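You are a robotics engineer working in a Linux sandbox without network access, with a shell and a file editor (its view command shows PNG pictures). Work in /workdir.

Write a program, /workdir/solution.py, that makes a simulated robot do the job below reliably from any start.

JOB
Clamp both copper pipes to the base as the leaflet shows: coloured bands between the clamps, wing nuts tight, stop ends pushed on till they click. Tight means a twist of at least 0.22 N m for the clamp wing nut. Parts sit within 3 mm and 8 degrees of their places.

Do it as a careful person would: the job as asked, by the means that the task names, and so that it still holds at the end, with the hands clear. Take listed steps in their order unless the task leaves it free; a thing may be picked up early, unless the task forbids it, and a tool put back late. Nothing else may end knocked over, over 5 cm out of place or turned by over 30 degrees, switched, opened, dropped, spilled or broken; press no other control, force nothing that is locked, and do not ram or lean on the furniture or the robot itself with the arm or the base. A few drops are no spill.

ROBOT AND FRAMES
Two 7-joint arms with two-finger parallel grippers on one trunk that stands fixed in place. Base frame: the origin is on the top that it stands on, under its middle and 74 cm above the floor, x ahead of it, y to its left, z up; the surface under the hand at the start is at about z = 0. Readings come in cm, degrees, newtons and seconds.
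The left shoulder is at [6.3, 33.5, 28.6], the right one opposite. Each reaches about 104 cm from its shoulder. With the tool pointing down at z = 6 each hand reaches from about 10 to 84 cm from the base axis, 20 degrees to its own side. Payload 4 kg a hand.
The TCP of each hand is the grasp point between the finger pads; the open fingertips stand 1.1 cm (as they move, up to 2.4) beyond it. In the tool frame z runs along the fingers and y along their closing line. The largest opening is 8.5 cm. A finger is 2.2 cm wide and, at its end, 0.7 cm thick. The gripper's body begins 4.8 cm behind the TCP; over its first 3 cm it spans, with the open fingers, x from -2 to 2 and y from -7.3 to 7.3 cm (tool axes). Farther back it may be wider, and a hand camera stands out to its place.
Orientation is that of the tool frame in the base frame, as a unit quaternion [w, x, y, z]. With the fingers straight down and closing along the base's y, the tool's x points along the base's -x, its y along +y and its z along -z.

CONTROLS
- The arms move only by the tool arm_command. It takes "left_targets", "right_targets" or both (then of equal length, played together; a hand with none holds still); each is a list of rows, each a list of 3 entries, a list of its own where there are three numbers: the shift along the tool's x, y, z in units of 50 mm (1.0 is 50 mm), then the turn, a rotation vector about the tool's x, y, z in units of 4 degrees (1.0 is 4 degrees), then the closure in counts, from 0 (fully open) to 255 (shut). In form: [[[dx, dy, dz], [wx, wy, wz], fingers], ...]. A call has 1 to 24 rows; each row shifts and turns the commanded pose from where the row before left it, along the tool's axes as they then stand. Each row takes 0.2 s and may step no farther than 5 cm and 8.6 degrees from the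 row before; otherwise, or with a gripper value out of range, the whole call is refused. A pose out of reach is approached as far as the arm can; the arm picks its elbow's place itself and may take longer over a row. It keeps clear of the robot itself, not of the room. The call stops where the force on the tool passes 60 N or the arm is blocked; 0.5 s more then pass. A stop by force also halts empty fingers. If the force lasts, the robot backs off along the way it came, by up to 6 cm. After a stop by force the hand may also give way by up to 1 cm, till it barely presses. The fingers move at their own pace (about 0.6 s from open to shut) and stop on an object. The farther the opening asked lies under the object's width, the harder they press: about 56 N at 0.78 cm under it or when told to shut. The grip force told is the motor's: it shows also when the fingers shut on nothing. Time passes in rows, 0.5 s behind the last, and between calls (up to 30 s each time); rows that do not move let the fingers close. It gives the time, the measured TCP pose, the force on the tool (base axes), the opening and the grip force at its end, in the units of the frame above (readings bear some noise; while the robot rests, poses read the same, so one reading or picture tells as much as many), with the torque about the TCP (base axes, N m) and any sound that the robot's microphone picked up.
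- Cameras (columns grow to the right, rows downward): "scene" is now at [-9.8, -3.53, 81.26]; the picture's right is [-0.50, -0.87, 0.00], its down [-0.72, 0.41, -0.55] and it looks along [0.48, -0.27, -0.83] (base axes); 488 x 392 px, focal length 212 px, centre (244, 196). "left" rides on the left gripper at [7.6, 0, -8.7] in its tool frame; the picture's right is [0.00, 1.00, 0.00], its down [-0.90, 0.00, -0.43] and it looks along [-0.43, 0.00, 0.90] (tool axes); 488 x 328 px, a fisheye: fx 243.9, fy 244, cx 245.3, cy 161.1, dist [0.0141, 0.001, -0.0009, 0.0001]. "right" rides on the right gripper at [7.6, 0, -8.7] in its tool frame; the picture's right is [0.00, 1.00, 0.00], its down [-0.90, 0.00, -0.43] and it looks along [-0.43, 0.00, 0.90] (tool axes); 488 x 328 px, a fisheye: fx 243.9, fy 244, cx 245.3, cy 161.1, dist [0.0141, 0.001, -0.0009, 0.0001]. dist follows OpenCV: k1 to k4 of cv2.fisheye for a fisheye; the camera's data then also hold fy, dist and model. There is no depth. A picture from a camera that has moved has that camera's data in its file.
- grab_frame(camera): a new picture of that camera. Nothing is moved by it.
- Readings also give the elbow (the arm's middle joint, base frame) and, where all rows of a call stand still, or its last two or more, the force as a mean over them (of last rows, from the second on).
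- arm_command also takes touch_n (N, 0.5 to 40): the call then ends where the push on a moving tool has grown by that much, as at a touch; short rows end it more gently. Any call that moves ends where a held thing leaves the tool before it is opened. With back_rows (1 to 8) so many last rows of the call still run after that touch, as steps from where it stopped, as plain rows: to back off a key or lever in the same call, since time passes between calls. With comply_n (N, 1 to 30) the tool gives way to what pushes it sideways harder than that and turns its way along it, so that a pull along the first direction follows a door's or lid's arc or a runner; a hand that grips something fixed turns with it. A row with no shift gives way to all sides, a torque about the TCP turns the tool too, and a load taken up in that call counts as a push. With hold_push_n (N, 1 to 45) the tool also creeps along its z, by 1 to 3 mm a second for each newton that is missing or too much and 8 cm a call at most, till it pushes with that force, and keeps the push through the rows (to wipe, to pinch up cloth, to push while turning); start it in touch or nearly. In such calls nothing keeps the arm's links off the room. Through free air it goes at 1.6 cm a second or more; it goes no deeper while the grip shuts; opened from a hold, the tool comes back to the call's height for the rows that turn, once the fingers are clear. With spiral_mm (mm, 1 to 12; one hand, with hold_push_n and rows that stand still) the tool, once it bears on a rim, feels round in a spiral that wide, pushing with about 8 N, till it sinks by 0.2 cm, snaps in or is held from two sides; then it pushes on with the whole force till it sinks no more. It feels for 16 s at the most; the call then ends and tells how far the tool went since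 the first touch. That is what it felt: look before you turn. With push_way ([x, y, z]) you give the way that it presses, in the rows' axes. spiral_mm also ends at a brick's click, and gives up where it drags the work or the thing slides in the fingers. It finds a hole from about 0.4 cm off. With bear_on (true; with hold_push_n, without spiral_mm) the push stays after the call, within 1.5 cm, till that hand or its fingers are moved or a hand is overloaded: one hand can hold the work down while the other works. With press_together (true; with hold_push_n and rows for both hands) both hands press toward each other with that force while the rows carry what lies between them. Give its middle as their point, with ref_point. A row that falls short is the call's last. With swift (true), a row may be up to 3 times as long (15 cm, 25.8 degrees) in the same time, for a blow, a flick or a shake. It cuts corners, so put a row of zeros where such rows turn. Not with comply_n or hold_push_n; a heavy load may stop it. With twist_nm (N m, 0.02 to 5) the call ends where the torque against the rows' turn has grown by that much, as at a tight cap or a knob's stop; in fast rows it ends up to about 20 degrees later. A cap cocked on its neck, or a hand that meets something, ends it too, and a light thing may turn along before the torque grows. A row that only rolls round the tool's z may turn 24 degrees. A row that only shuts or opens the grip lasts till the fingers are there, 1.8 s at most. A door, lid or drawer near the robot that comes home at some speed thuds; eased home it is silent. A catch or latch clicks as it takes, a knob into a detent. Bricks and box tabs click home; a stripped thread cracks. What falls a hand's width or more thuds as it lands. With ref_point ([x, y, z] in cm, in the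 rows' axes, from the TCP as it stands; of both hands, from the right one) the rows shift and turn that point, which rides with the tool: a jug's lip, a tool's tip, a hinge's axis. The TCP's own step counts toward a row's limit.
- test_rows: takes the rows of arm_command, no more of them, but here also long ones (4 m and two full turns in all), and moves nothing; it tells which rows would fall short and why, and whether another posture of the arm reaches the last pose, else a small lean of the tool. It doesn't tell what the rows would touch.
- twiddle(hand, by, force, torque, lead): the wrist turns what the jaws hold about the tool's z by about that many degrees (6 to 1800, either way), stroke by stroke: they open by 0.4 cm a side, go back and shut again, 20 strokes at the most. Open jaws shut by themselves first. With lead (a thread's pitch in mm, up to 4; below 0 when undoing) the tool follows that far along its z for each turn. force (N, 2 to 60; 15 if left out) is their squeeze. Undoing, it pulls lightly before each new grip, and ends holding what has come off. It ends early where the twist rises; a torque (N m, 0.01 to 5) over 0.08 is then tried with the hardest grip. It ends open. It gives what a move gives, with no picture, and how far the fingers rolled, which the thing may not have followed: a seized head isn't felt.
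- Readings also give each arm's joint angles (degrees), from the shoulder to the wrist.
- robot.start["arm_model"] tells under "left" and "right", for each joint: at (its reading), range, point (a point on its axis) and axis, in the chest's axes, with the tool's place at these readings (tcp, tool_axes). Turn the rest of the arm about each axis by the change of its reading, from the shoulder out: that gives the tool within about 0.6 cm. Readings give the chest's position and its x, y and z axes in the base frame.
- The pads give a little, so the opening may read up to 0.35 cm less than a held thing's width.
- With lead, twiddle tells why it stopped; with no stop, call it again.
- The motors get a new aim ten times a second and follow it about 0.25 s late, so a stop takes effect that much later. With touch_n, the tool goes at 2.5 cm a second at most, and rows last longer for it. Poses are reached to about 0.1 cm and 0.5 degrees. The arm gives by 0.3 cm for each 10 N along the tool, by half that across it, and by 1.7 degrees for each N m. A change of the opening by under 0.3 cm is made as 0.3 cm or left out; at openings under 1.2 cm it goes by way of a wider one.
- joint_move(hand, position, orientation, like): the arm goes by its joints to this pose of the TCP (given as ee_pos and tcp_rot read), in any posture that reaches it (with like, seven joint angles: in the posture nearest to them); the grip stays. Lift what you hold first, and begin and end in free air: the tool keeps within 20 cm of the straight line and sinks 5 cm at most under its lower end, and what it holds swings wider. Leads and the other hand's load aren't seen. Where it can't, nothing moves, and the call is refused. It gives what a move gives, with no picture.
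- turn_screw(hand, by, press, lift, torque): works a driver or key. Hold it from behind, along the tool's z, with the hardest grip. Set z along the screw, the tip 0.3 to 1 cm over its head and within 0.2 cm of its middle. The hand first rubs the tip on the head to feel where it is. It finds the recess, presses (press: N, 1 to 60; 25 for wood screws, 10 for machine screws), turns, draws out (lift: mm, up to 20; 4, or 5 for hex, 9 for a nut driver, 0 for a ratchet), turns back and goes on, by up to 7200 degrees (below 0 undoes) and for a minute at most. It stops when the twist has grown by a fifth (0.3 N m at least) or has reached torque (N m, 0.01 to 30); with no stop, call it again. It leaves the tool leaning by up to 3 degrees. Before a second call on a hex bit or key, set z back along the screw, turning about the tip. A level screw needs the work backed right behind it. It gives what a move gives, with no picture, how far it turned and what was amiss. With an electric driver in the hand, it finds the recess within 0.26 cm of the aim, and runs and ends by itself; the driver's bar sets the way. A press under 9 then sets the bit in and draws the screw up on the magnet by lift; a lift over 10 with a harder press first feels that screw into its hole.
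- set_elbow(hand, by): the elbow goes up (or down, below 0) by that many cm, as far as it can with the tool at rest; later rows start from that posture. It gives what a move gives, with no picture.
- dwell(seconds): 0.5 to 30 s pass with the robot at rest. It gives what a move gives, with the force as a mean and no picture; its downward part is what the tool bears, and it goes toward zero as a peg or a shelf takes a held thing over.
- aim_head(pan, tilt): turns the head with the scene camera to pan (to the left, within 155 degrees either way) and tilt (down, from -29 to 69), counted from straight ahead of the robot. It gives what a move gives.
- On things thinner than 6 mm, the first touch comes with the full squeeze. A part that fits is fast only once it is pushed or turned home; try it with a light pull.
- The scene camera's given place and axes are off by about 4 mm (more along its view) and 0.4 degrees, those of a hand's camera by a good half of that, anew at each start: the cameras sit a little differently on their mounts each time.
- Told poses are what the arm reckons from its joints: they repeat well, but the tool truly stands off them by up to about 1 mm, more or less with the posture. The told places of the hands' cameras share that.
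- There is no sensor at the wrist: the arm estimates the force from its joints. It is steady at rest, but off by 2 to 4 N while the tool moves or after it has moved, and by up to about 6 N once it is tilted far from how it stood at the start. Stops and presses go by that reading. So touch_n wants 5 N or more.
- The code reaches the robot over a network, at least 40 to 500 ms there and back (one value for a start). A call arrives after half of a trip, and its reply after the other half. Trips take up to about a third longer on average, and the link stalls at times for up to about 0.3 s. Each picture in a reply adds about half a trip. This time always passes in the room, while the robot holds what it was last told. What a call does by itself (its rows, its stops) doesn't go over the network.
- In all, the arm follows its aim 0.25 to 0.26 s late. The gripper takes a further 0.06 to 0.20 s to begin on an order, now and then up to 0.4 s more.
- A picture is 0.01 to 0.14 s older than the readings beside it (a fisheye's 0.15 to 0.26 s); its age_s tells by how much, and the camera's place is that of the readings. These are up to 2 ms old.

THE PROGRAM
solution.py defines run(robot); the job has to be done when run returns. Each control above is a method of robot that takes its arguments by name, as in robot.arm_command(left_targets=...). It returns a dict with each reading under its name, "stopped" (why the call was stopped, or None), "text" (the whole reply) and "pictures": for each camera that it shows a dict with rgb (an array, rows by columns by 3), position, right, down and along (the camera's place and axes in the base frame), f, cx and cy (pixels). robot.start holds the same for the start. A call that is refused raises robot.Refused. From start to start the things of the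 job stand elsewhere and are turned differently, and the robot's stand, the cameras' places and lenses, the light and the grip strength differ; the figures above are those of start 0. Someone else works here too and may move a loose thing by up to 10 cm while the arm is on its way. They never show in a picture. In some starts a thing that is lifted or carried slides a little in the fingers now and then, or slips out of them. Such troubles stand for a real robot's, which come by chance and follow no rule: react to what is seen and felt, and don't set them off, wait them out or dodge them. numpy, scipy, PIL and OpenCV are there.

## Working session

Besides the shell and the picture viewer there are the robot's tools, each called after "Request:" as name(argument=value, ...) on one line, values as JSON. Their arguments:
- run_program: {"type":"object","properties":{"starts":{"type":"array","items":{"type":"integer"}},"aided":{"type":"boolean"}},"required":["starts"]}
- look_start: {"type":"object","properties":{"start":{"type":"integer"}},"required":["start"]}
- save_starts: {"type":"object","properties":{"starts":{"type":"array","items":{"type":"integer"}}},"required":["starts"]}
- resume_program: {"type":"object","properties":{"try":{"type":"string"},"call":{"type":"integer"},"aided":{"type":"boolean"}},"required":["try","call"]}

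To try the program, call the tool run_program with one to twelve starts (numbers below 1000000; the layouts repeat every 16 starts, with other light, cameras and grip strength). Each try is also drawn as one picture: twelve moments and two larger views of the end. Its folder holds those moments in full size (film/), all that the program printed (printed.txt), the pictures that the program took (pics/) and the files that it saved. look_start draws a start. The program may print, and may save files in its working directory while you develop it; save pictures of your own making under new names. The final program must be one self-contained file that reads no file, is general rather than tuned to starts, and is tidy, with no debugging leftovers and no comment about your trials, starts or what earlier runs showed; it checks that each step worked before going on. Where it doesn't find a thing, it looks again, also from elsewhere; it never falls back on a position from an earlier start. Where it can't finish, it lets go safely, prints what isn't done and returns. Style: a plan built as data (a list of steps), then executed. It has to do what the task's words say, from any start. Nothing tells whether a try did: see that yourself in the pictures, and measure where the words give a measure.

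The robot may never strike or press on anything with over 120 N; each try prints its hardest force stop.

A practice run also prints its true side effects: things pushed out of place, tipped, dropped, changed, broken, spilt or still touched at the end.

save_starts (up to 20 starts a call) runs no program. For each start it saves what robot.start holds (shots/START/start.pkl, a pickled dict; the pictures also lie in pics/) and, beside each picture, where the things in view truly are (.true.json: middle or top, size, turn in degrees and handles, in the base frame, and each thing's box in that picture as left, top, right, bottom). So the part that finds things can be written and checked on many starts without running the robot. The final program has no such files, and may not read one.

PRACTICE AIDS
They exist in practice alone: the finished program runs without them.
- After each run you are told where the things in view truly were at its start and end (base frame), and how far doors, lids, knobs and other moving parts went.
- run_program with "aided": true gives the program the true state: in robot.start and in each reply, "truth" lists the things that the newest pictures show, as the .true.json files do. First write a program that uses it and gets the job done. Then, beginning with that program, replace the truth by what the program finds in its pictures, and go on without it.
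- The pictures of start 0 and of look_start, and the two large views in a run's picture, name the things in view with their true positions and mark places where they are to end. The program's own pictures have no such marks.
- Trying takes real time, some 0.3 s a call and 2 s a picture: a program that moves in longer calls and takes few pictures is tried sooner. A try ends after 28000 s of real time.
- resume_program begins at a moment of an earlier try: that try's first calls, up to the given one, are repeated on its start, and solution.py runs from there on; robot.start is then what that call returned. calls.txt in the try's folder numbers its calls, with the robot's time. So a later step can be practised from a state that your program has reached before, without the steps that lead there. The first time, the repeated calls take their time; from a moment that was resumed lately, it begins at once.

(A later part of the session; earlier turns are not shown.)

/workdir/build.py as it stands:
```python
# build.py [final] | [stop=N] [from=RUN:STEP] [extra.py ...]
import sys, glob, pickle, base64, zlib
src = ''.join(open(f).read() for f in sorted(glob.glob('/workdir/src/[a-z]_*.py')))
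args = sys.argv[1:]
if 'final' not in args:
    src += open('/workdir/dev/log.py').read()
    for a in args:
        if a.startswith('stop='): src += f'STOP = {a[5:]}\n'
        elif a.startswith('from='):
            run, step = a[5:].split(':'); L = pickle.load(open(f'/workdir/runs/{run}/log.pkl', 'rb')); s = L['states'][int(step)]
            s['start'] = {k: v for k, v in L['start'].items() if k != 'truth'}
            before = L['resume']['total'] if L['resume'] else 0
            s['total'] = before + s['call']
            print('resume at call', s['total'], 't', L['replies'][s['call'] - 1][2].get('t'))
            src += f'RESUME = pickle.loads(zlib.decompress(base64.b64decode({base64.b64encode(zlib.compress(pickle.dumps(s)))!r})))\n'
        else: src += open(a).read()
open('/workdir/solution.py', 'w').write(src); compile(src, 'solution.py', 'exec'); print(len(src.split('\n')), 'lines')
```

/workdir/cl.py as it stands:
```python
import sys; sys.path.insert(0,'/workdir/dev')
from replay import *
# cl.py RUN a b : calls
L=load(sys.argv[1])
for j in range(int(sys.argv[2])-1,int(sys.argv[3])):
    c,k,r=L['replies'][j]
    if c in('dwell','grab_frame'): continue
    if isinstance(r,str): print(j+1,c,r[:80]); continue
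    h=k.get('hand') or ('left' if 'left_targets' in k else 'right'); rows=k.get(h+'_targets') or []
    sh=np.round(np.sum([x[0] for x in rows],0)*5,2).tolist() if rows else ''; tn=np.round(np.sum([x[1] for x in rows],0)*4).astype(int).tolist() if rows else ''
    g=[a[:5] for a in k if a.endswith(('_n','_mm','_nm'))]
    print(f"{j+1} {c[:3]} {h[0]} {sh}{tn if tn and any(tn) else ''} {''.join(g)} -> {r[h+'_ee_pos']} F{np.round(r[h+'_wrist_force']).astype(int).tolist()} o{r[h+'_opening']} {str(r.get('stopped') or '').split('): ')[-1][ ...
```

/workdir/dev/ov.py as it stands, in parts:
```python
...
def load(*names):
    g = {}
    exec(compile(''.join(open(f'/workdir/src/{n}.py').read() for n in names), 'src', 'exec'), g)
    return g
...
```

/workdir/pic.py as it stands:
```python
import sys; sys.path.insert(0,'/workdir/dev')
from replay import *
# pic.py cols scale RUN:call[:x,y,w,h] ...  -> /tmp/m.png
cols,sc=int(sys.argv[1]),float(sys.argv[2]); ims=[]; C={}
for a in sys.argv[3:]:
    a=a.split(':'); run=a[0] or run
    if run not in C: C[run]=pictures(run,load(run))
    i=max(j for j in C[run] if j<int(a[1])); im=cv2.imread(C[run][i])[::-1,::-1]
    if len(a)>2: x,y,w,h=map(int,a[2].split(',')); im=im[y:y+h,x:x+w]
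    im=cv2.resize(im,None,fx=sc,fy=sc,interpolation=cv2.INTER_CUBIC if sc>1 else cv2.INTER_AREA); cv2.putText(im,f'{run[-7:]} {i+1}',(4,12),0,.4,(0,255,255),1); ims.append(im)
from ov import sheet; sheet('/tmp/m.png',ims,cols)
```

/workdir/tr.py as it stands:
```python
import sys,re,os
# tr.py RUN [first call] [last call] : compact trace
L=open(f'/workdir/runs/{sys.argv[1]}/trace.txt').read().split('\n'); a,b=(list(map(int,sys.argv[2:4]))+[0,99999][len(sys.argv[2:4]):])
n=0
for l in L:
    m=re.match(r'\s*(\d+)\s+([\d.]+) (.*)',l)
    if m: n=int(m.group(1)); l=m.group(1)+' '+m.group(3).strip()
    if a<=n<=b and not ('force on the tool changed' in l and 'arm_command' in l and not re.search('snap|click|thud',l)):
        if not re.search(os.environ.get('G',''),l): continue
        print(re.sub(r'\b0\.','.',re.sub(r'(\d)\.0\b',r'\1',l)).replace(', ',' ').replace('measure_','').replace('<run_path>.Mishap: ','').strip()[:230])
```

```bash
cd /workdir; for x in 167:119 170:283 171:339 176:340; do r=043_start${x%:*}; c=${x#*:}; echo == $r; python3 tr.py $r $((c-12)) $((c+22)) | cut -c1-150; python3 cl.py $r $((c-6)) $c | cut -c1-190; done; python3 tr.py 043_start176 705 790 | cut -c1-160
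```

```text
== 043_start167
107 base [-.04 -.19 -.04][0 0 -.6] s0.99 at [32.9 21.92 -.03]
107 fitted True [.09 -.07 0][-.5 0 .3] s0.99
107 STEP 2 put a lower shell on stud 2 cpu 28
107 choose shell [15.4 28.3 .9] up[0 0 1] .89
111 inspect right shell [15.5 28.3 .9] up[0 0 1] .98 moved [.1 .2]
119 RECOVER the fingers did not close on the clamp shell as they should ['run' 'action' 'put_on' 'fetch' 'take' 'grab' 'fail']
123 STEP 2 put a lower shell on stud 2 cpu 31
123 choose shell [15.5 28.3 .9] up[0 0 1] .98
127 inspect right shell [20.2 31.7 .9] up[0 0 1] .75 moved [5.8 8.7]
132 inspect right shell [20 31.7 .9] up[0 0 1] .98 moved [.2 8.5]
136 inspect right shell [20 31.7 .9] up[0 0 1] .99 moved [0 .1]
141 take right lean 0 open 6.67 q[79 58 4 47 -3 75 -132] final cpu 7
113 arm r [-0.05 0.03 3.43] touch -> [15.71 28.17 2.34] F[3 1 3] o8.0  
114 arm r [0.15 0.09 0.21]  -> [15.75 28.1 2.22] F[2 2 5] o8.05  
115 arm r [0.04 0.08 0.11]  -> [15.71 28.09 2.2] F[3 2 5] o8.05  
116 arm r [0.05 0.05 0.09]  -> [15.66 28.08 2.22] F[2 2 7] o8.05  
117 arm r [0.08 0 0.1]  -> [15.69 28.1 2.2] F[3 2 8] o8.05  
118 arm r [0.07 0.03 0.08]  -> [15.68 28.09 2.18] F[3 3 9] o8.07  
119 arm r [0 0 0.0]  -> [15.68 28.09 2.2] F[2 4 8] o6.05  
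== 043_start170
274 base [-.01 -.05 -.09][0 0 0] s0.99 at [32.69 -7.99 -.03]
274 fitted True [.08 .07 0][-.3 0 .1] s0.97
274 STEP 8 put an upper shell on stud 2 cpu 70
274 choose shell [18.8 -39.9 .9] up[0 0 -1] .96
279 inspect right shell [19 -39.8 .9] up[0 0 -1] .99 moved [.2 .6]
283 RECOVER the fingers did not close on the clamp shell as they should ['run' 'action' 'put_on' 'fetch' 'take' 'grab' 'fail']
287 STEP 8 put an upper shell on stud 2 cpu 71
287 choose shell [19 -39.8 .9] up[0 0 -1] .99
291 inspect right shell [10.8 -43 .9] up[0 0 -1] .97 moved [8.8 1.4]
295 inspect right shell [10.9 -43 .9] up[0 0 -1] .96 moved [.1 .2]
302 take right lean 30 open 6.67 q[-93 25 -32 135 10 54 162] final cpu 4
277 joi r   -> [20.77 -45.6 8.37] F[5 0 0] o8.0  
280 arm r [-1.52 -0.16 4.55][0 0 1]  -> [19.73 -42.14 5.14] F[2 -1 0] o8.0  
281 arm r [0.02 -0.05 3.44] touch -> [19.3 -40.48 2.15] F[2 -2 0] o8.0  
282 arm r [0 0.09 -0.01]  -> [19.22 -40.53 2.18] F[4 -1 1] o8.0  
283 arm r [0 0 0.0]  -> [19.23 -40.53 2.22] F[2 0 2] o5.8  
== 043_start171
330 base [0 0 -.05][0 0 .1] s0.95 at [32.96 21.73 -.08]
330 fitted True [.03 .04 0][.4 .2 .1] s0.93
330 choose plate [52 14 .5] up[0 0 1] .70
335 inspect left plate [52 13.8 .5] up[0 0 1] .84 moved [.2 179.4]
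339 RECOVER the fingers did not close on the cover plate as they should ['run' 'action' 'put_on' 'fetch' 'take' 'grab' 'fail']
344 STEP 10 put a cover plate on stud 2 cpu 80
348 base [.02 .03 .22][0 0 -.1] s0.97 at [32.98 21.76 .14]
348 fitted True [.05 -.09 0][0 -.7 -.7] s0.91
348 choose plate [52 13.8 .5] up[0 0 1] .84
352 inspect left plate [44.6 17.5 .5] up[0 0 1] .83 moved [8.3 2.5]
356 inspect left plate [44.5 17.5 .5] up[0 0 1] .87 moved [0 .2]
361 take left lean 30 open 7.47 q[29 48 1 77 8 84 16] final cpu 5
333 joi l   -> [54.71 11.17 9.12] F[0 1 0] o8.52  
336 arm l [-1.43 0.09 4.46][0 0 -1]  -> [52.91 13.01 5.32] F[0 0 -1] o8.52  
337 arm l [0.05 0.09 3.58] touch -> [52.2 13.53 1.77] F[0 2 0] o8.52  
338 arm l [-0.04 -0.03 -0.07]  -> [52.22 13.56 1.86] F[0 2 0] o8.52  
339 arm l [0 0 0.0]  -> [52.24 13.52 1.93] F[1 1 1] o6.63  
== 043_start176
328 base [.01 -.09 -.07][0 0 .1] s1 at [33.03 -18.01 -.06]
328 fitted True [.02 0 0][-.4 0 -.3] s0.86
328 STEP 10 put a cover plate on stud 2 cpu 77
332 base [.05 -.04 .05][0 0 0] s0.99 at [33.08 -18.05 0]
332 fitted True [.09 .16 0][.1 .3 -.1] s0.95
332 choose plate [19 2 .5] up[0 0 1] .70
336 inspect right plate [19 2 .5] up[0 0 1] .87 moved [0 179.6]
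340 RECOVER the fingers did not close on the cover plate as they should ['run' 'action' 'put_on' 'fetch' 'take' 'grab' 'fail']
345 STEP 10 put a cover plate on stud 2 cpu 80
349 base [-.02 -.02 .03][0 0 0] s0.99 at [33.07 -18.06 .03]
349 fitted True [.01 .02 0][.3 .4 .2] s0.97
349 choose plate [19 2 .5] up[0 0 1] .87
354 inspect right plate [14.5 6.2 .5] up[0 0 1] .75 moved [6.1 2.7]
358 inspect right plate [14.6 6.1 .5] up[0 0 1] .84 moved [.1 .1]
334 joi r   -> [18.96 3.54 9.58] F[-1 0 1] o8.51  
337 arm r [-1.53 0.01 4.48]  -> [19.02 1.92 5.14] F[1 0 2] o8.51  
338 arm r [0.06 -0.02 3.51] touch -> [19.02 2.01 1.62] F[0 1 1] o8.51  
339 arm r [-0.03 -0.02 -0.01]  -> [19.02 2.03 1.66] F[0 1 1] o8.51  
340 arm r [0 0 0.0]  -> [19.02 2.09 1.73] F[0 2 4] o6.63  
705 shove True -.7:7/-1 -.8:13/-1 -1.3:11/-1 -1.4:16/-2 -1.4:20/-2 -1.6:23/-5 -1.9:24/-8 -2.3:26/-8 -2.3:-0/-8
709 STEP 17 see the stop end home on the red pipe cpu 126
717 base [.15 -.13 -.03][0 0 1] s0.98 at [33.09 -18.28 -.03]
717 fitted True [.03 .23 0][-.1 .4 -1.6] s0.76
717 STEP 18 push a stop end onto the blue pipe cpu 128
717 choose end [17.2 -29.2 1.6] up[0 0 1] .83
723 inspect right end [17.5 -29.3 1.5] up[0 0 1] .91 moved [.3 1.4]
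728 take right lean 45 open 3.04 q[-33 30 -1 136 -19 58 -7] stage [49 -22 2] cpu 5
730 RECOVER the stop end is held the wrong way round ['run' 'action' 'push_on' 'fetch' 'held']
738 set_down end [49 -22 1.5] up[0 0 1] .70
738 STEP 18 push a stop end onto the blue pipe cpu 134
738 choose end [49 -22 1.5] up[0 0 1] .70
742 inspect right end [48.9 -21.9 1.6] up[0 0 1] .89 moved [.2 179.5]
746 inspect right end [48.9 -21.9 1.6] up[0 0 1] .89 moved [.1 .4]
751 take right lean 0 open 3.04 q[11 30 -4 102 3 48 104] final
758 touch_end [34.67 -5.01 4][-128 126 1] F[0 2 -2] q[51 43 -3 99 4 39 33]
761 held [-.01 .01 -.01][-.1 0 .1] s0.9 at [35.08 -36.85 11.54]
761 fitted True [-.1 0 0][0 0 -.1] s1
767 held [-.04 -.01 -.03][.2 0 -.2] s0.76 at [34.92 -36.87 2.65]
767 fitted True [-.11 0 0][0 0 -.1] s1
773 feel_in [0 -1.28 .01][.5 -.4 0] F[-1 4 1] q[-6 29 -1 136 1 14 95] cpu 4
781 * arm_command None snap
782 shove True -35.2:-4/1 -35:-7/1 -34.8:-14/2 -34.6:-18/5 -34.2:-22/9 -34:-24/10 -33.5:-22/14 -33.3:-25/14 -33.5:-3/9
786 STEP 19 see the stop end home on the blue pipe cpu 140
```

```bash
cd /workdir; python3 build.py
```

```text
2198 lines
```

Request:
run_program(starts=[179,180,181,182,183,184,185,186,187,188,189,190])

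```text
start 179: the program ran to its end; ended at 1559 s after 818 calls; force stops 0; side effects: none; picture: runs/044_start179/film.png
truly, at the start (base frame, cm): clamp shell middle [10.9, 14.7, 0.9], turned 4.0 degrees; clamp shell middle [22.1, 37.1, 0.9], turned -109.0 degrees; clamp cover plate middle [29.3, 56.5, 0.5], turned 93.0 degrees; clamp shell middle [24.9, -2.5, 0.9], turned -37.0 degrees; clamp shell middle [23.3, -15.6, 0.9], turned -51.0 degrees; clamp cover plate middle [4.6, -14.4, 0.5], turned 159.0 degrees; red banded pipe middle [40.4, 34.4, 1.9], turned -101.0 degrees; blue banded pipe middle [42.4, 0.3, 1.9], turned -81.0 degrees; clamp wing nut middle [33.3, 44.9, 0.6], turned 77.0 degrees; clamp wing nut middle [31.9, -0.3, 0.6], turned -114.0 degrees; pipe stop end middle [13.1, 25.9, 1.5], turned 112.0 degrees; pipe stop end middle [17.5, 0.6, 1.5], turned 94.0 degrees; red pipe holder middle [40.5, 34.7, 0.8], turned -101.0 degrees; blue pipe holder middle [42.5, 0.0, 0.8], turned -81.0 degrees; pipe run leaflet middle [61.3, 19.3, 13.3], turned -97.0 degrees; clamp base middle [28.0, 17.0, 2.8], turned -90.0 degrees
truly, at the end (base frame, cm): clamp shell middle [28.2, 21.7, 1.7], turned 91.0 degrees; clamp shell middle [28.2, 21.8, 3.5], turned 91.0 degrees; clamp cover plate middle [28.1, 21.7, 4.2], turned -90.0 degrees; clamp shell middle [28.3, 9.8, 1.7], turned -89.0 degrees; clamp shell middle [28.3, 9.7, 3.5], turned 91.0 degrees; clamp cover plate middle [28.2, 9.8, 4.2], turned -89.0 degrees; red banded pipe middle [26.4, 17.9, 2.6], turned 171.0 degrees; blue banded pipe middle [30.1, 13.6, 2.6], turned -10.0 degrees; clamp wing nut middle [28.2, 9.7, 5.8], turned 157.0 degrees; clamp wing nut middle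 [28.1, 21.7, 5.8], turned -10.0 degrees; pipe stop end middle [30.2, 0.1, 2.6], turned 173.0 degrees; pipe stop end middle [26.3, 31.4, 2.6], turned -176.0 degrees; red pipe holder middle [40.5, 34.7, 0.8], turned -101.0 degrees; black parts bin middle [59.0, 65.0, 3.0], turned -90.0 degrees
Done.

start 180: the program ran to its end; ended at 1710 s after 819 calls; force stops 0; side effects: none; picture: runs/044_start180/film.png
truly, at the start (base frame, cm): 
truly, at the end (base frame, cm): clamp shell middle [32.9, -22.6, 1.7], turned -89.0 degrees; clamp shell middle [32.9, -22.6, 3.5], turned -89.0 degrees; clamp cover plate middle [32.7, -10.7, 4.2], turned -89.0 degrees; clamp shell middle [32.7, -10.6, 1.7], turned -89.0 degrees; clamp shell middle [32.7, -10.6, 3.5], turned 91.0 degrees; clamp cover plate middle [32.9, -22.7, 4.2], turned 91.0 degrees; red banded pipe middle [31.0, -14.5, 2.6], turned -175.0 degrees; blue banded pipe middle [34.7, -18.8, 2.6], turned 4.0 degrees; clamp wing nut middle [32.9, -22.7, 5.8], turned -164.0 degrees; clamp wing nut middle [32.8, -10.7, 5.8], turned -24.0 degrees; pipe stop end middle [34.9, -32.3, 2.6], turned -122.0 degrees; pipe stop end middle [30.8, -1.0, 2.6], turned -7.0 degrees; blue pipe holder middle [48.5, -37.4, 0.8], turned -83.0 degrees
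Done.

start 181: the program ran to its end; ended at 1735 s after 852 calls; force stops 0; side effects: none; picture: runs/044_start181/film.png
truly, at the start (base frame, cm): 
truly, at the end (base frame, cm): clamp shell middle [33.1, 27.5, 1.7], turned 89.0 degrees; clamp shell middle [33.1, 27.5, 3.5], turned 89.0 degrees; clamp cover plate middle [33.1, 27.4, 4.2], turned -90.0 degrees; clamp cover plate middle [33.0, 15.6, 4.2], turned -91.0 degrees; red banded pipe middle [31.2, 23.8, 2.6], turned 179.0 degrees; blue banded pipe middle [34.8, 19.3, 2.6], turned -5.0 degrees; clamp wing nut middle [33.0, 15.5, 5.8], turned 52.0 degrees; clamp wing nut middle [33.1, 27.5, 5.8], turned 1.0 degrees; pipe stop end middle [31.4, 37.3, 2.6], turned -172.0 degrees; pipe stop end middle [34.6, 5.8, 2.6], turned 140.0 degrees; red pipe holder middle [49.5, 40.0, 0.8], turned -103.0 degrees
put a cover plate on stud 2: stopped in row 4 (left hand): the held thing left the tool; the commanded pose is now the measured one
Done.

start 182: the program ran to its end; ended at 1786 s after 855 calls; force stops 0; side effects: none; picture: runs/044_start182/film.png
truly, at the start (base frame, cm): clamp shell middle [13.8, -20.4, 0.9], turned 85.0 degrees; clamp shell middle [25.5, 13.4, 0.9], turned -96.0 degrees; clamp cover plate middle [8.9, -9.1, 0.5], turned -41.0 degrees; clamp shell middle [36.8, -42.7, 0.9], turned -91.0 degrees; clamp shell middle [23.0, -40.4, 0.9], turned -74.0 degrees; clamp cover plate middle [13.8, -45.0, 0.5], turned 110.0 degrees; red banded pipe middle [44.2, 1.2, 1.9], turned -87.0 degrees; blue banded pipe middle [47.4, -32.6, 1.9], turned -86.0 degrees; clamp wing nut middle [39.6, 23.2, 0.6], turned -77.0 degrees; clamp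 wing nut middle [23.4, -55.1, 0.6], turned 25.0 degrees; pipe stop end middle [32.6, -4.5, 1.5], turned 93.0 degrees; pipe stop end middle [33.5, -35.6, 1.5], turned 80.0 degrees; grey parts bin middle [64.0, -66.0, 3.0], turned -90.0 degrees; pipe run leaflet middle [65.4, -26.8, 13.3], turned -100.0 degrees; red pipe holder middle [44.1, 1.5, 0.8], turned -87.0 degrees; blue pipe holder middle [47.4, -32.9, 0.8], turned -86.0 degrees
truly, at the end (base frame, cm): clamp shell middle [33.1, -11.7, 1.7], turned -90.0 degrees; clamp shell middle [33.0, -23.7, 3.5], turned -90.0 degrees; clamp cover plate middle [33.0, -11.7, 4.2], turned -91.0 degrees; clamp shell middle [33.0, -23.7, 1.7], turned 90.0 degrees; clamp shell middle [33.1, -11.8, 3.5], turned -90.0 degrees; clamp cover plate middle [33.0, -23.8, 4.2], turned -90.0 degrees; red banded pipe middle [31.3, -15.5, 2.6], turned 169.0 degrees; blue banded pipe middle [34.8, -19.9, 2.6], turned -8.0 degrees; clamp wing nut middle [33.0, -11.7, 5.8], turned -170.0 degrees; clamp wing nut middle [32.9, -23.7, 5.8], turned -161.0 degrees; pipe stop end middle [31.3, -2.0, 2.6], turned 78.0 degrees; pipe stop end middle [34.7, -33.4, 2.6], turned 105.0 degrees
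Done.

start 183: the program ran to its end; ended at 1827 s after 928 calls; force stops 0; side effects: none; picture: runs/044_start183/film.png
truly, at the start (base frame, cm): 
truly, at the end (base frame, cm): clamp shell middle [33.0, 26.4, 1.7], turned 90.0 degrees; clamp shell middle [33.0, 14.5, 3.5], turned 90.0 degrees; clamp cover plate middle [33.1, 26.4, 4.2], turned -90.0 degrees; clamp shell middle [33.0, 14.5, 1.7], turned -90.0 degrees; clamp shell middle [33.0, 26.5, 3.5], turned -90.0 degrees; clamp cover plate middle [33.0, 14.3, 4.2], turned 90.0 degrees; red banded pipe middle [31.2, 22.5, 2.6], turned 180.0 degrees; blue banded pipe middle [34.8, 18.3, 2.6], turned 4.0 degrees; clamp wing nut middle [33.0, 14.4, 5.8], turned -123.0 degrees; clamp wing nut middle [33.1, 26.4, 5.8], turned 18.0 degrees; pipe stop end middle [34.7, 4.7, 2.6], turned -129.0 degrees; pipe stop end middle [31.3, 36.1, 2.6], turned -98.0 degrees; red pipe holder middle [46.7, 37.0, 0.8], turned -93.0 degrees
put an upper shell on stud 1: the fingers did not close on the clamp shell as they should
push a stop end onto the blue pipe: the stop end is held the wrong way round
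Done.

start 184: the program ran to its end; ended at 1489 s after 812 calls; force stops 0; side effects: none; picture: runs/044_start184/film.png
truly, at the start (base frame, cm): 
truly, at the end (base frame, cm): clamp shell middle [32.8, -11.5, 1.7], turned 90.0 degrees; clamp shell middle [32.8, -11.5, 3.5], turned 90.0 degrees; clamp cover plate middle [32.9, -11.6, 4.2], turned -90.0 degrees; clamp shell middle [32.8, -23.5, 1.7], turned 90.0 degrees; clamp shell middle [32.8, -23.5, 3.5], turned 90.0 degrees; clamp cover plate middle [32.8, -23.6, 4.2], turned 90.0 degrees; red banded pipe middle [31.0, -15.3, 2.6], turned 179.0 degrees; blue banded pipe middle [34.6, -19.7, 2.6], turned 1.0 degrees; clamp wing nut middle [32.8, -11.5, 5.8], turned 140.0 degrees; clamp wing nut middle [32.9, -23.5, 5.8], turned -130.0 degrees; pipe stop end middle [30.9, -1.8, 2.6], turned 37.0 degrees; pipe stop end middle [34.7, -33.2, 2.6], turned -155.0 degrees; scrap tray middle [30.0, 86.0, 1.5], turned -90.0 degrees; blue pipe holder middle [45.5, -37.0, 0.8], turned -90.0 degrees
put an upper shell on stud 1: the fingers did not close on the clamp shell as they should
tighten the wing nut on stud 2: the wing nut is not found at its place
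Done.

start 185: the program ran to its end; ended at 1758 s after 899 calls; force stops 0; side effects: none; picture: runs/044_start185/film.png
truly, at the start (base frame, cm): clamp shell middle [26.6, 39.5, 0.9], turned -168.0 degrees; clamp shell middle [12.6, 49.8, 0.9], turned -124.0 degrees; clamp cover plate middle [53.0, 34.2, 0.5], turned 30.0 degrees; clamp shell middle [14.7, 26.2, 0.9], turned -45.0 degrees; clamp shell middle [11.5, -8.6, 0.9], turned -75.0 degrees; clamp cover plate middle [40.2, 3.6, 0.5], turned -171.0 degrees; red banded pipe middle [43.8, 40.4, 1.9], turned -94.0 degrees; blue banded pipe middle [50.9, 7.7, 1.9], turned -73.0 degrees; clamp wing nut middle [41.7, 66.8, 0.6], turned 160.0 degrees; clamp wing nut middle [33.2, -2.8, 0.6], turned -86.0 degrees; pipe stop end middle [18.6, 37.8, 1.5], turned 61.0 degrees; pipe stop end middle [17.1, 9.0, 1.5], turned 108.0 degrees; blue pipe holder middle [51.0, 7.4, 0.8], turned -73.0 degrees; black parts bin middle [64.0, 70.0, 3.0], turned -90.0 degrees; red pipe holder middle [43.8, 40.7, 0.8], turned -94.0 degrees; clamp base middle [33.0, 22.0, 2.8], turned -90.0 degrees
truly, at the end (base frame, cm): clamp shell middle [33.1, 28.0, 3.5], turned 89.0 degrees; clamp cover plate middle [32.8, 16.0, 4.2], turned 89.0 degrees; clamp shell middle [33.1, 27.9, 1.7], turned -91.0 degrees; clamp cover plate middle [33.1, 28.0, 4.2], turned 89.0 degrees; red banded pipe middle [31.3, 24.1, 2.6], turned 173.0 degrees; blue banded pipe middle [34.8, 19.6, 2.6], turned -7.0 degrees; clamp wing nut middle [33.1, 28.0, 5.8], turned -127.0 degrees; clamp wing nut middle [32.8, 16.0, 5.8], turned 59.0 degrees; pipe stop end middle [34.5, 6.1, 2.6], turned -42.0 degrees; pipe stop end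 middle [31.6, 37.7, 2.6], turned -71.0 degrees; red pipe holder middle [43.8, 40.7, 0.8], turned -94.0 degrees
put a cover plate on stud 1: the fingers did not close on the cover plate as they should
start a wing nut on stud 2: stopped in row 4 (left hand): the held thing left the tool; the commanded pose is now the measured one
Done.

start 186: the program ran to its end; ended at 1942 s after 868 calls; force stops 0; side effects: none; picture: runs/044_start186/film.png
truly, at the start (base frame, cm): 
truly, at the end (base frame, cm): clamp shell middle [32.8, -13.7, 1.7], turned 90.0 degrees; clamp shell middle [32.8, -13.6, 3.5], turned -90.0 degrees; clamp cover plate middle [32.9, -13.7, 4.2], turned 90.0 degrees; clamp shell middle [32.7, -1.7, 1.7], turned -90.0 degrees; clamp shell middle [32.7, -1.8, 3.5], turned 90.0 degrees; clamp cover plate middle [32.8, -1.7, 4.2], turned -90.0 degrees; red banded pipe middle [30.9, -5.6, 2.6], turned -161.0 degrees; blue banded pipe middle [34.6, -9.9, 2.6], turned 15.0 degrees; clamp wing nut middle [32.7, -1.7, 5.8], turned -155.0 degrees; clamp wing nut middle [32.8, -13.7, 5.8], turned -175.0 degrees; pipe stop end middle [30.9, 8.0, 2.6], turned 137.0 degrees; pipe stop end middle [34.6, -23.4, 2.6], turned 148.0 degrees
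start a wing nut on stud 2: the wing nut is not seen where it was
Done.

start 187: the program ran to its end; ended at 1584 s after 863 calls; force stops 0; side effects: none; picture: runs/044_start187/film.png
truly, at the start (base frame, cm): 
truly, at the end (base frame, cm): clamp shell middle [33.2, 28.1, 3.5], turned 90.0 degrees; clamp cover plate middle [33.2, 28.1, 4.2], turned 90.0 degrees; clamp shell middle [33.2, 28.1, 1.7], turned 90.0 degrees; clamp shell middle [33.1, 16.0, 3.5], turned 90.0 degrees; clamp cover plate middle [33.1, 16.1, 4.2], turned -91.0 degrees; red banded pipe middle [31.3, 24.2, 2.6], turned 180.0 degrees; blue banded pipe middle [34.9, 19.9, 2.6], turned -2.0 degrees; clamp wing nut middle [33.2, 16.1, 5.8], turned -124.0 degrees; clamp wing nut middle [33.1, 28.1, 5.8], turned -173.0 degrees; pipe stop end middle [34.9, 6.4, 2.6], turned -92.0 degrees; pipe stop end middle [31.4, 37.7, 2.6], turned 26.0 degrees
Done.

start 188: the program ran to its end; ended at 1712 s after 885 calls; force stops 0; side effects: none; picture: runs/044_start188/film.png
truly, at the start (base frame, cm): 
truly, at the end (base frame, cm): clamp shell middle [27.6, 13.1, 1.7], turned 91.0 degrees; clamp shell middle [27.5, 13.2, 3.5], turned 91.0 degrees; clamp cover plate middle [27.8, 1.1, 4.2], turned -89.0 degrees; clamp shell middle [27.7, 1.1, 1.7], turned -89.0 degrees; clamp shell middle [27.7, 1.2, 3.5], turned 91.0 degrees; clamp cover plate middle [27.6, 13.2, 4.2], turned 91.0 degrees; red banded pipe middle [25.8, 9.3, 2.6], turned -179.0 degrees; blue banded pipe middle [29.5, 5.0, 2.6], turned 2.0 degrees; clamp wing nut middle [27.6, 13.1, 5.8], turned 12.0 degrees; clamp wing nut middle [27.7, 1.1, 5.8], turned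 12.0 degrees; pipe stop end middle [29.6, -8.5, 2.6], turned -111.0 degrees; pipe stop end middle [25.6, 22.9, 2.6], turned -179.0 degrees; black parts bin middle [59.0, 55.0, 3.0], turned -90.0 degrees
Done.

start 189: the program ran to its end; ended at 1443 s after 752 calls; force stops 0; side effects: none; picture: runs/044_start189/film.png
truly, at the start (base frame, cm): clamp shell middle [21.7, 19.9, 0.9], turned 75.0 degrees; clamp cover plate middle [19.8, 44.8, 0.5], turned 149.0 degrees; clamp shell middle [27.6, 5.0, 0.9], turned -143.0 degrees; clamp shell middle [12.6, -7.3, 0.9], turned -63.0 degrees; clamp cover plate middle [37.4, -9.4, 0.5], turned -180.0 degrees; red banded pipe middle [43.3, 43.8, 1.9], turned -95.0 degrees; blue banded pipe middle [42.9, 4.9, 1.9], turned -88.0 degrees; clamp wing nut middle [31.2, 55.2, 1.1], turned -86.0 degrees; clamp wing nut middle [43.2, -14.2, 0.6], turned 3.0 degrees; pipe stop end middle [21.6, 34.1, 1.5], turned 71.0 degrees; pipe stop end middle [13.9, 12.6, 1.5], turned 101.0 degrees; blue pipe holder middle [43.0, 4.6, 0.8], turned -88.0 degrees; red pipe holder middle [43.3, 44.1, 0.8], turned -95.0 degrees; black parts bin middle [64.0, 70.0, 3.0], turned -90.0 degrees; pipe run leaflet middle [62.7, 25.6, 13.3], turned -84.0 degrees; grey parts bin middle [64.0, -26.0, 3.0], turned -90.0 degrees
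truly, at the end (base frame, cm): clamp shell middle [33.1, 27.5, 1.7], turned -90.0 degrees; clamp shell middle [33.1, 27.5, 3.5], turned 90.0 degrees; clamp cover plate middle [33.0, 27.5, 4.2], turned -90.0 degrees; clamp cover plate middle [33.1, 15.6, 4.2], turned -90.0 degrees; red banded pipe middle [31.3, 23.8, 2.6], turned 178.0 degrees; blue banded pipe middle [34.9, 19.4, 2.6], turned 0.0 degrees; clamp wing nut middle [33.1, 15.5, 5.8], turned 58.0 degrees; clamp wing nut middle [33.0, 27.5, 5.8], turned 10.0 degrees; pipe stop end middle [34.9, 5.9, 2.6], turned -117.0 degrees; pipe stop end middle [31.3, 37.3, 2.6], turned 7.0 degrees; red pipe holder middle [43.3, 44.1, 0.8], turned -95.0 degrees
Done.

start 190: the program ran to its end; ended at 1549 s after 736 calls; force stops 0; side effects: none; picture: runs/044_start190/film.png
truly, at the start (base frame, cm): 
truly, at the end (base frame, cm): clamp cover plate middle [33.0, 27.9, 4.2], turned 90.0 degrees; clamp shell middle [33.0, 27.7, 1.7], turned 89.0 degrees; clamp shell middle [33.0, 27.9, 3.5], turned -90.0 degrees; clamp cover plate middle [32.9, 15.8, 4.2], turned 90.0 degrees; red banded pipe middle [31.1, 24.0, 2.6], turned 180.0 degrees; blue banded pipe middle [34.7, 19.6, 2.6], turned -16.0 degrees; clamp wing nut middle [33.0, 27.8, 5.8], turned -85.0 degrees; clamp wing nut middle [33.0, 15.8, 5.8], turned 69.0 degrees; pipe stop end middle [34.6, 6.0, 2.6], turned -106.0 degrees; pipe stop end middle [31.2, 37.5, 2.6], turned 177.0 degrees
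Done.
```

```bash
cd /workdir; python3 - <<'EOF'
import json,glob,pickle
f=sorted(glob.glob('shots/*/pics/*scene*.true.json'))[0]; print(f)
d=json.load(open(f)); d=d if isinstance(d,list) else d.get('things',d)
for t in d:
    if 'pipe' in t['name']: print(t)
for r in sorted(glob.glob('runs/*/log.pkl'))[::-1]:
    L=pickle.load(open(r,'rb'))
    T=[(i,t) for i,(c,k,x) in enumerate(L['replies']) if isinstance(x,dict) for t in x.get('truth') or [] if 'red banded' in t['name']]
    if len(T)>20:
        print(r); [print(i,t['centre'],t['yaw'],t['tilt']) for i,t in T[::max(1,len(T)//25)]]; break
EOF
python3 tr.py 044_start184 540 680 | cut -c1-170
```

```text
shots/0/pics/000_scene.true.json
{'name': 'red banded pipe', 'centre': [45.6, -2.4, 1.9], 'size': [2.5, 2.9, 28.6], 'yaw': -96.0, 'tilt': 90, 'foot_top_z': [0.6, 3.1], 'box': [144, 191, 211, 218]}
{'name': 'blue banded pipe', 'centre': [47.8, -38.0, 1.9], 'size': [2.5, 2.9, 28.6], 'yaw': -110.0, 'tilt': 90, 'foot_top_z': [0.6, 3.1], 'box': [217, 164, 276, 176]}
{'name': 'pipe stop end', 'centre': [14.6, -5.9, 1.5], 'size': [3.0, 3.0, 2.8], 'yaw': 73.0, 'tilt': 90, 'foot_top_z': [0.0, 3.1], 'box': [213, 257, 222, 268]}
{'name': 'pipe stop end', 'centre': [17.3, -29.1, 1.5], 'size': [3.0, 3.0, 2.8], 'yaw': 124.0, 'tilt': 90, 'foot_top_z': [0.0, 3.1], 'box': [261, 224, 270, 234]}
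{'name': 'blue pipe holder', 'centre': [47.7, -38.3, 0.8], 'size': [15.0, 4.4, 1.6], 'yaw': -110.0, 'tilt': 0, 'foot_top_z': [0.0, 1.6], 'box': [232, 165, 263, 177]}
{'name': 'red pipe holder', 'centre': [45.6, -2.1, 0.8], 'size': [15.0, 4.4, 1.6], 'yaw': -96.0, 'tilt': 0, 'foot_top_z': [0.0, 1.6], 'box': [161, 196, 197, 216]}
{'name': 'pipe run leaflet', 'centre': [67.2, -21.6, 13.3], 'size': [42.0, 19.3, 26.5], 'yaw': -94.0, 'tilt': 0, 'foot_top_z': [0.0, 26.5], 'box': [143, 95, 245, 186]}
runs/041_start9/log.pkl
0 [43.8, 40.4, 1.9] -94.0 90
42 [43.8, 40.4, 1.9] -94.0 90
84 [43.8, 40.4, 1.9] -94.0 90
126 [43.8, 40.4, 1.9] -94.0 90
168 [43.8, 40.4, 1.9] -94.0 90
210 [43.8, 40.4, 1.9] -94.0 90
253 [43.8, 40.4, 1.9] -94.0 90
295 [43.8, 40.4, 1.9] -94.0 90
337 [31.1, 23.9, 2.6] 4.0 90
379 [31.0, 24.2, 2.6] 179.0 90
421 [31.0, 24.2, 2.6] 180.0 90
477 [31.0, 24.2, 2.6] 180.0 90
519 [31.1, 24.2, 2.6] 179.0 90
561 [31.1, 24.2, 2.6] 178.0 90
603 [31.1, 24.2, 2.6] 178.0 90
645 [31.1, 24.2, 2.6] 177.0 90
687 [31.0, 24.2, 2.6] 92.0 90
729 [31.1, 24.2, 2.6] -120.0 90
771 [31.1, 24.2, 2.6] -120.0 90
813 [31.0, 24.2, 2.6] -96.0 90
855 [31.0, 24.2, 2.6] -89.0 90
897 [31.0, 24.2, 2.6] -149.0 90
939 [31.2, 23.4, 2.6] -15.0 90
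981 [31.3, 22.8, 2.6] -16.0 90
1023 [31.3, 22.8, 2.6] -16.0 90
556 * arm_command stopped in row 24 (left hand): the torque grew by the amount asked; th
560 draw_up True free -.08 .35 .39 .47 .57 o1.73 q[55 59 -24 58 22 67 84]
565 base [.02 -.12 .03][0 0 -.3] s0.99 at [32.93 -18.17 -.03]
565 fitted True [-.27 .13 0][0 .1 32.9] s0.96
567 base [.01 0 -.03][0 0 0] s0.98 at [32.94 -18.17 -.06]
567 fitted True [.03 .06 0][0 .1 -1.3] s1
567 STEP 14 tighten the wing nut on stud 2 cpu 116
575 base [-.16 .12 .06][0 0 0] s1 at [32.78 -18.05 0]
629 RECOVER the wing nut is not found at its place ['run' 'action' 'tighten' 'redo']
632 STEP 12 start a wing nut on stud 2 cpu 117
634 base [.02 -.04 -.03][0 0 .2] s0.98 at [32.8 -18.09 -.03]
634 fitted True [-.36 .07 0][.2 .2 79.6] s0.96
634 STEP 14 tighten the wing nut on stud 2 cpu 119
639 base [0 .02 -.03][0 0 0] s1 at [32.8 -18.07 -.06]
651 * arm_command stopped in row 8 (right hand): the torque grew by the amount asked; th
653 draw_up True free .16 .68 .78 o1.67 q[49 27 14 125 -14 29 86]
658 base [-.06 -.1 .01][0 0 -.1] s0.98 at [32.74 -18.17 -.05]
658 fitted True [.37 0 0][.2 -.1 29.9] s0.97
660 base [0 0 0][0 0 0] s0.97 at [32.74 -18.17 -.05]
660 fitted True [-.06 .02 0][-.2 -.1 -.6] s1
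660 STEP 15 clear the way for the stop ends cpu 123
660 STEP 16 push a stop end onto the red pipe cpu 123
660 choose end [14.9 -13.4 1.5] up[0 0 1] .89
669 inspect left end [15.3 -13.5 1.6] up[0 0 1] .91 moved [.4 1.1]
674 take left lean 0 open 3.05 q[77 33 -2 96 2 51 -10] final
680 touch_end [31.57 -31.15 3.96][-120 -122 13] F[-2 -2 -1] q[2 32 -2 130 2 30 85]
```

```bash
cd /workdir; cat cl.py; python3 cl.py 044_start184 576 653 | cut -c1-130; python3 pic.py 3 1.5 044_start184:575:100,0,300,250 :634:100,0,300,250 :658:100,0,300,250
```

```text
import sys; sys.path.insert(0,'/workdir/dev')
from replay import *
# cl.py RUN a b : calls
L=load(sys.argv[1])
for j in range(int(sys.argv[2])-1,int(sys.argv[3])):
    c,k,r=L['replies'][j]
    if c in('dwell','grab_frame'): continue
    if isinstance(r,str): print(j+1,c,r[:80]); continue
    h=k.get('hand') or ('left' if 'left_targets' in k else 'right'); rows=k.get(h+'_targets') or []
    sh=np.round(np.sum([x[0] for x in rows],0)*5,2).tolist() if rows else ''; tn=np.round(np.sum([x[1] for x in rows],0)*4).astype(int).tolist() if rows else ''
    g=[a[:5] for a in k if a.endswith(('_n','_mm','_nm'))]
    print(f"{j+1} {c[:3]} {h[0]} {sh}{tn if tn and any(tn) else ''} {''.join(g)} -> {r[h+'_ee_pos']} F{np.round(r[h+'_wrist_force']).astype(int).tolist()} o{r[h+'_opening']} {str(r.get('stopped') or '').split('): ')[-1][:25]} {r.get('heard') or ''}".replace(', ',' ').replace('-0.0 ','0 ').replace('0.0 ','0 '))
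576 arm r [-0.1 -0.13 4.91]  -> [32.73 -12.11 9.63] F[2 0 2] o5.21  
577 arm r [0.05 -0.04 0.05]  -> [32.79 -12.05 9.55] F[2 1 2] o5.21  
578 arm r [-0.03 -0.02 -0.03]  -> [32.77 -12.05 9.56] F[2 1 1] o5.21  
579 arm r [-0.02 -0.01 1.98] touch -> [32.73 -12.09 7.54] F[1 0 2] o5.21  
580 arm r [0.04 -0.03 -0.04]  -> [32.76 -12.0 7.63] F[1 0 3] o5.21  
581 arm r [-0.03 0.04 0.05]  -> [32.78 -12.03 7.62] F[1 1 2] o5.21  
582 arm r [-0.03 0 0.04]  -> [32.78 -12.04 7.5] F[0 0 2] o5.21  
583 arm r [-0.03 -0.01 -0.08]  -> [32.77 -12.04 7.69] F[0 1 2] o5.21  
584 arm r [-0.02 0 0.11]  -> [32.75 -12.04 7.58] F[0 1 2] o5.21  
585 arm r [0 0 0.0]  -> [32.75 -12.09 7.48] F[2 0 2] o1.57  
586 arm r [0 0 0.1][0 0 79] twist -> [32.77 -11.92 7.46] F[0 6 4] o1.57  
587 arm r [0 0 0.0]  -> [32.77 -11.92 7.46] F[0 1 3] o5.24  
588 arm r [0 0 -0.12][0 0 -180]  -> [32.67 -12.09 7.59] F[1 0 2] o5.29  
589 arm r [0 0 0.0]  -> [32.79 -11.98 7.6] F[2 2 2] o1.57  
590 arm r [0 0 0.1][0 0 153] twist -> [32.89 -12.06 7.56] F[7 0 2] o1.57  
591 arm r [0 0 0.0]  -> [32.67 -12.09 7.57] F[3 0 2] o5.16  
592 arm r [0 0 -0.01][0 0 -180]  -> [32.66 -12.1 7.55] F[2 2 1] o5.16  
593 arm r [0 0 0.0]  -> [32.72 -12.01 7.52] F[2 4 1] o1.57  
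594 arm r [0 0 0.1][0 0 173] twist -> [32.92 -12.06 7.49] F[2 4 2] o1.57  
595 arm r [0 0 0.0]  -> [32.93 -12.06 7.48] F[-2 2 3] o5.16  
596 arm r [0 0 -0.1][0 0 -180]  -> [32.68 -12.1 7.72] F[-1 1 1] o5.16  
597 arm r [0 0 0.0]  -> [32.71 -12.02 7.74] F[0 3 2] o1.57  
598 arm r [0 0 0.1][0 0 177] twist -> [32.89 -12.07 7.66] F[3 2 1] o1.57  
599 arm r [0 0 0.0]  -> [32.68 -12.1 7.66] F[1 1 3] o5.16  
600 arm r [0 0 0.08][0 0 -180]  -> [32.71 -12.13 7.51] F[1 0 2] o5.16  
601 arm r [0 0 0.0]  -> [32.73 -12.04 7.55] F[2 2 2] o1.57  
602 arm r [0 0 0.1][0 0 180] twist -> [32.86 -12.07 7.5] F[5 3 1] o1.57  
603 arm r [0 0 0.0]  -> [32.86 -12.08 7.49] F[0 1 1] o5.16  
604 arm r [0 0 -0.09][0 0 -180]  -> [32.7 -12.07 7.71] F[0 0 2] o5.16  
605 arm r [0 0 0.0]  -> [32.71 -12.05 7.69] F[0 0 2] o1.57  
606 arm r [0 0 0.1][0 0 179] twist -> [32.87 -12.1 7.65] F[5 1 3] o1.57  
607 arm r [0 0 0.0]  -> [32.87 -12.1 7.64] F[1 0 3] o5.16  
608 arm r [0 0 0.06][0 0 -180]  -> [32.73 -12.1 7.71] F[-1 2 1] o5.16  
609 arm r [0 0 0.0]  -> [32.69 -12.06 7.7] F[-1 2 1] o1.57  
610 arm r [0 0 0.1][0 0 179] twist -> [32.88 -12.08 7.63] F[3 2 2] o1.57  
611 arm r [0 0 0.0]  -> [32.66 -12.07 7.7] F[-1 2 2] o5.16  
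612 arm r [0 0 0.12][0 0 -180]  -> [32.72 -12.1 7.52] F[-1 2 1] o5.16  
613 arm r [0 0 0.0]  -> [32.72 -12.08 7.51] F[-1 2 2] o1.57  
614 arm r [0 0 0.1][0 0 179] twist -> [32.84 -12.08 7.48] F[4 0 3] o1.57  
615 arm r [0 0 0.0]  -> [32.83 -12.08 7.48] F[0 1 3] o5.16  
616 arm r [0 0 -0.1][0 0 -180]  -> [32.77 -12.08 7.76] F[0 1 2] o5.16  
617 arm r [0 0 0.0]  -> [32.69 -12.07 7.67] F[-1 1 2] o1.57  
618 arm r [0 0 0.1][0 0 180] twist -> [32.87 -12.09 7.64] F[2 1 2] o1.57  
619 arm r [0 0 0.0]  -> [32.7 -12.07 7.72] F[-1 2 1] o5.16  
620 arm r [0 0 0.14][0 0 -180]  -> [32.67 -12.06 7.55] F[2 0 1] o5.16  
621 arm r [0 0 0.0]  -> [32.67 -12.05 7.56] F[2 0 1] o1.57  
622 arm r [0 0 0.1][0 0 179] twist -> [32.87 -12.09 7.5] F[4 2 3] o1.57  
623 arm r [0 0 0.0]  -> [32.68 -12.05 7.61] F[-1 1 3] o5.16  
624 arm r [0 0 0.03][0 0 -180]  -> [32.68 -12.12 7.56] F[0 0 2] o5.16  
625 arm r [0 0 0.0]  -> [32.69 -12.08 7.58] F[0 1 2] o1.57  
626 arm r [0 0 0.1][0 0 180] twist -> [32.85 -12.11 7.51] F[5 -1 1] o1.59  
627 arm r [0 0 0.0]  -> [32.86 -12.11 7.5] F[0 0 1] o5.16  
628 arm r [0 0 -0.08][0 0 -180]  -> [32.69 -12.12 7.76] F[1 0 0] o5.21  
629 arm r [0 0 0.0]  -> [32.78 -12.08 8.23] F[-1 -2 14] o0.41  
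630 arm l [0 0 -0.1] touch -> [27.99 62.01 30.09] F[0 -2 -1] o5.21  
631 arm r [0 0 0.0]  -> [32.78 -12.08 8.23] F[0 0 1] o1.59  
632 arm r [0 0 -5.77] touch -> [32.77 -12.09 13.51] F[1 0 1] o1.59  
635 arm r [0 0 0.0]  -> [32.74 -12.08 13.48] F[1 0 1] o5.21  
636 joi r   -> [31.48 -13.32 12.63] F[0 1 1] o5.21  
637 joi r   -> [32.72 -12.05 14.53] F[0 2 0] o5.21  
640 arm r [-0.04 0.01 5.0]  -> [32.78 -12.11 9.56] F[0 0 2] o5.21  
641 arm r [0.04 0.03 0.04]  -> [32.78 -12.11 9.45] F[0 0 2] o5.21  
642 arm r [0.04 0.03 -0.07]  -> [32.71 -12.07 9.57] F[1 1 2] o5.21  
643 arm r [-0.03 0 0.05]  -> [32.72 -12.05 9.55] F[0 0 2] o5.21  
644 arm r [-0.03 -0.02 0.03]  -> [32.81 -12.08 9.53] F[0 0 2] o5.21  
645 arm r [0.07 0.01 2.01] touch -> [32.7 -12.01 7.39] F[0 1 1] o5.21  
646 arm r [-0.05 -0.05 -0.13]  -> [32.79 -12.07 7.56] F[1 1 0] o5.21  
647 arm r [0.04 -0.01 0.04]  -> [32.72 -12.14 7.55] F[1 1 1] o5.21  
648 arm r [-0.01 0.07 0.03]  -> [32.76 -12.03 7.52] F[1 1 0] o5.21  
649 arm r [0.01 -0.04 0.0]  -> [32.73 -12.08 7.53] F[2 2 2] o5.21  
650 arm r [0 0 0.0]  -> [32.74 -12.06 7.54] F[2 3 1] o1.57  
651 arm r [0 0 0.08][0 0 176] twist -> [32.77 -12.04 7.54] F[0 3 2] o1.67 the torque grew by the am 
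652 arm r [0 0 0.0][0 0 5]  -> [32.77 -12.04 7.54] F[0 0 3] o1.67  
653 arm r [0 0 0.0][0 0 5]  -> [32.78 -12.04 7.54] F[0 0 2] o1.67  
```

View /tmp/m.png

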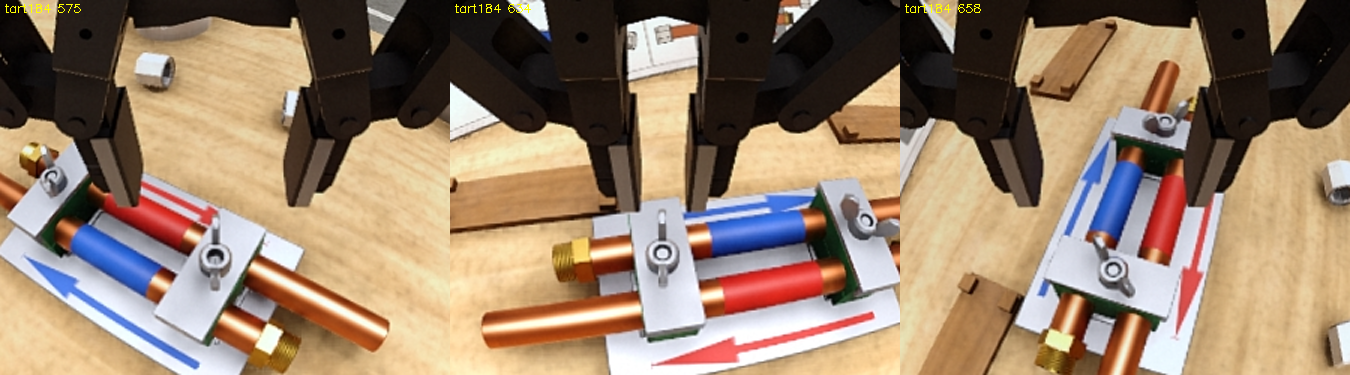

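```bash
cd /workdir; G="wrong" python3 tr.py 044_start183 | cut -c1-100; c=$(G=wrong python3 tr.py 044_start183 | head -1 | cut -d' ' -f1); python3 tr.py 044_start183 $((c-14)) $((c+45)) | cut -c1-130; python3 pic.py 3 2.5 043_start176:723:170,100,150,150 :730:170,40,150,150 :761:170,40,150,150 044_start183:$((c-6)):170,100,150,150 :$c:170,40,150,150
```

```text
850 RECOVER the stop end is held the wrong way round ['run' 'action' 'push_on' 'feel_in' 'line_up' '
838 take right lean 15 open 3.04 q[76 57 2 50 -2 59 -4] final
845 touch_end [34.91 33.54 4.03][-127 127 0] F[4 0 -2] q[-2 29 -2 136 3 15 88]
850 RECOVER the stop end is held the wrong way round ['run' 'action' 'push_on' 'feel_in' 'line_up' 'aim' 'held']
857 set_down end [17 13 1.5] up[0 0 1] .70
857 STEP 18 push a stop end onto the blue pipe cpu 151
865 base [-.02 .07 -.05][0 0 .1] s0.99 at [33.03 20.28 -.02]
865 fitted False [0 0 0][0 0 0] s0.63
869 base [-.03 .01 -.08][0 0 0] s1 at [32.99 20.29 -.09]
869 fitted False [0 0 0][0 0 0] s0.64
873 base [.03 -.05 .06][0 0 -.2] s0.98 at [33.02 20.24 -.03]
873 fitted False [0 0 0][0 0 0] s0.63
873 choose end [17 13 1.5] up[0 0 1] .70
881 inspect right end [16.8 13.1 1.6] up[0 0 1] .86 moved [.2 .1]
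886 take right lean 0 open 3.04 q[78 33 3 96 -2 51 -105] final
892 touch_end [34.94 33.56 3.94][-126 128 0] F[3 0 -2] q[-3 30 -2 135 3 15 89]
895 held [.13 -.1 .1][.2 0 -.3] s0.86 at [34.52 1.77 11.49]
895 fitted True [-.02 0 0][0 0 -.4] s0.92
```

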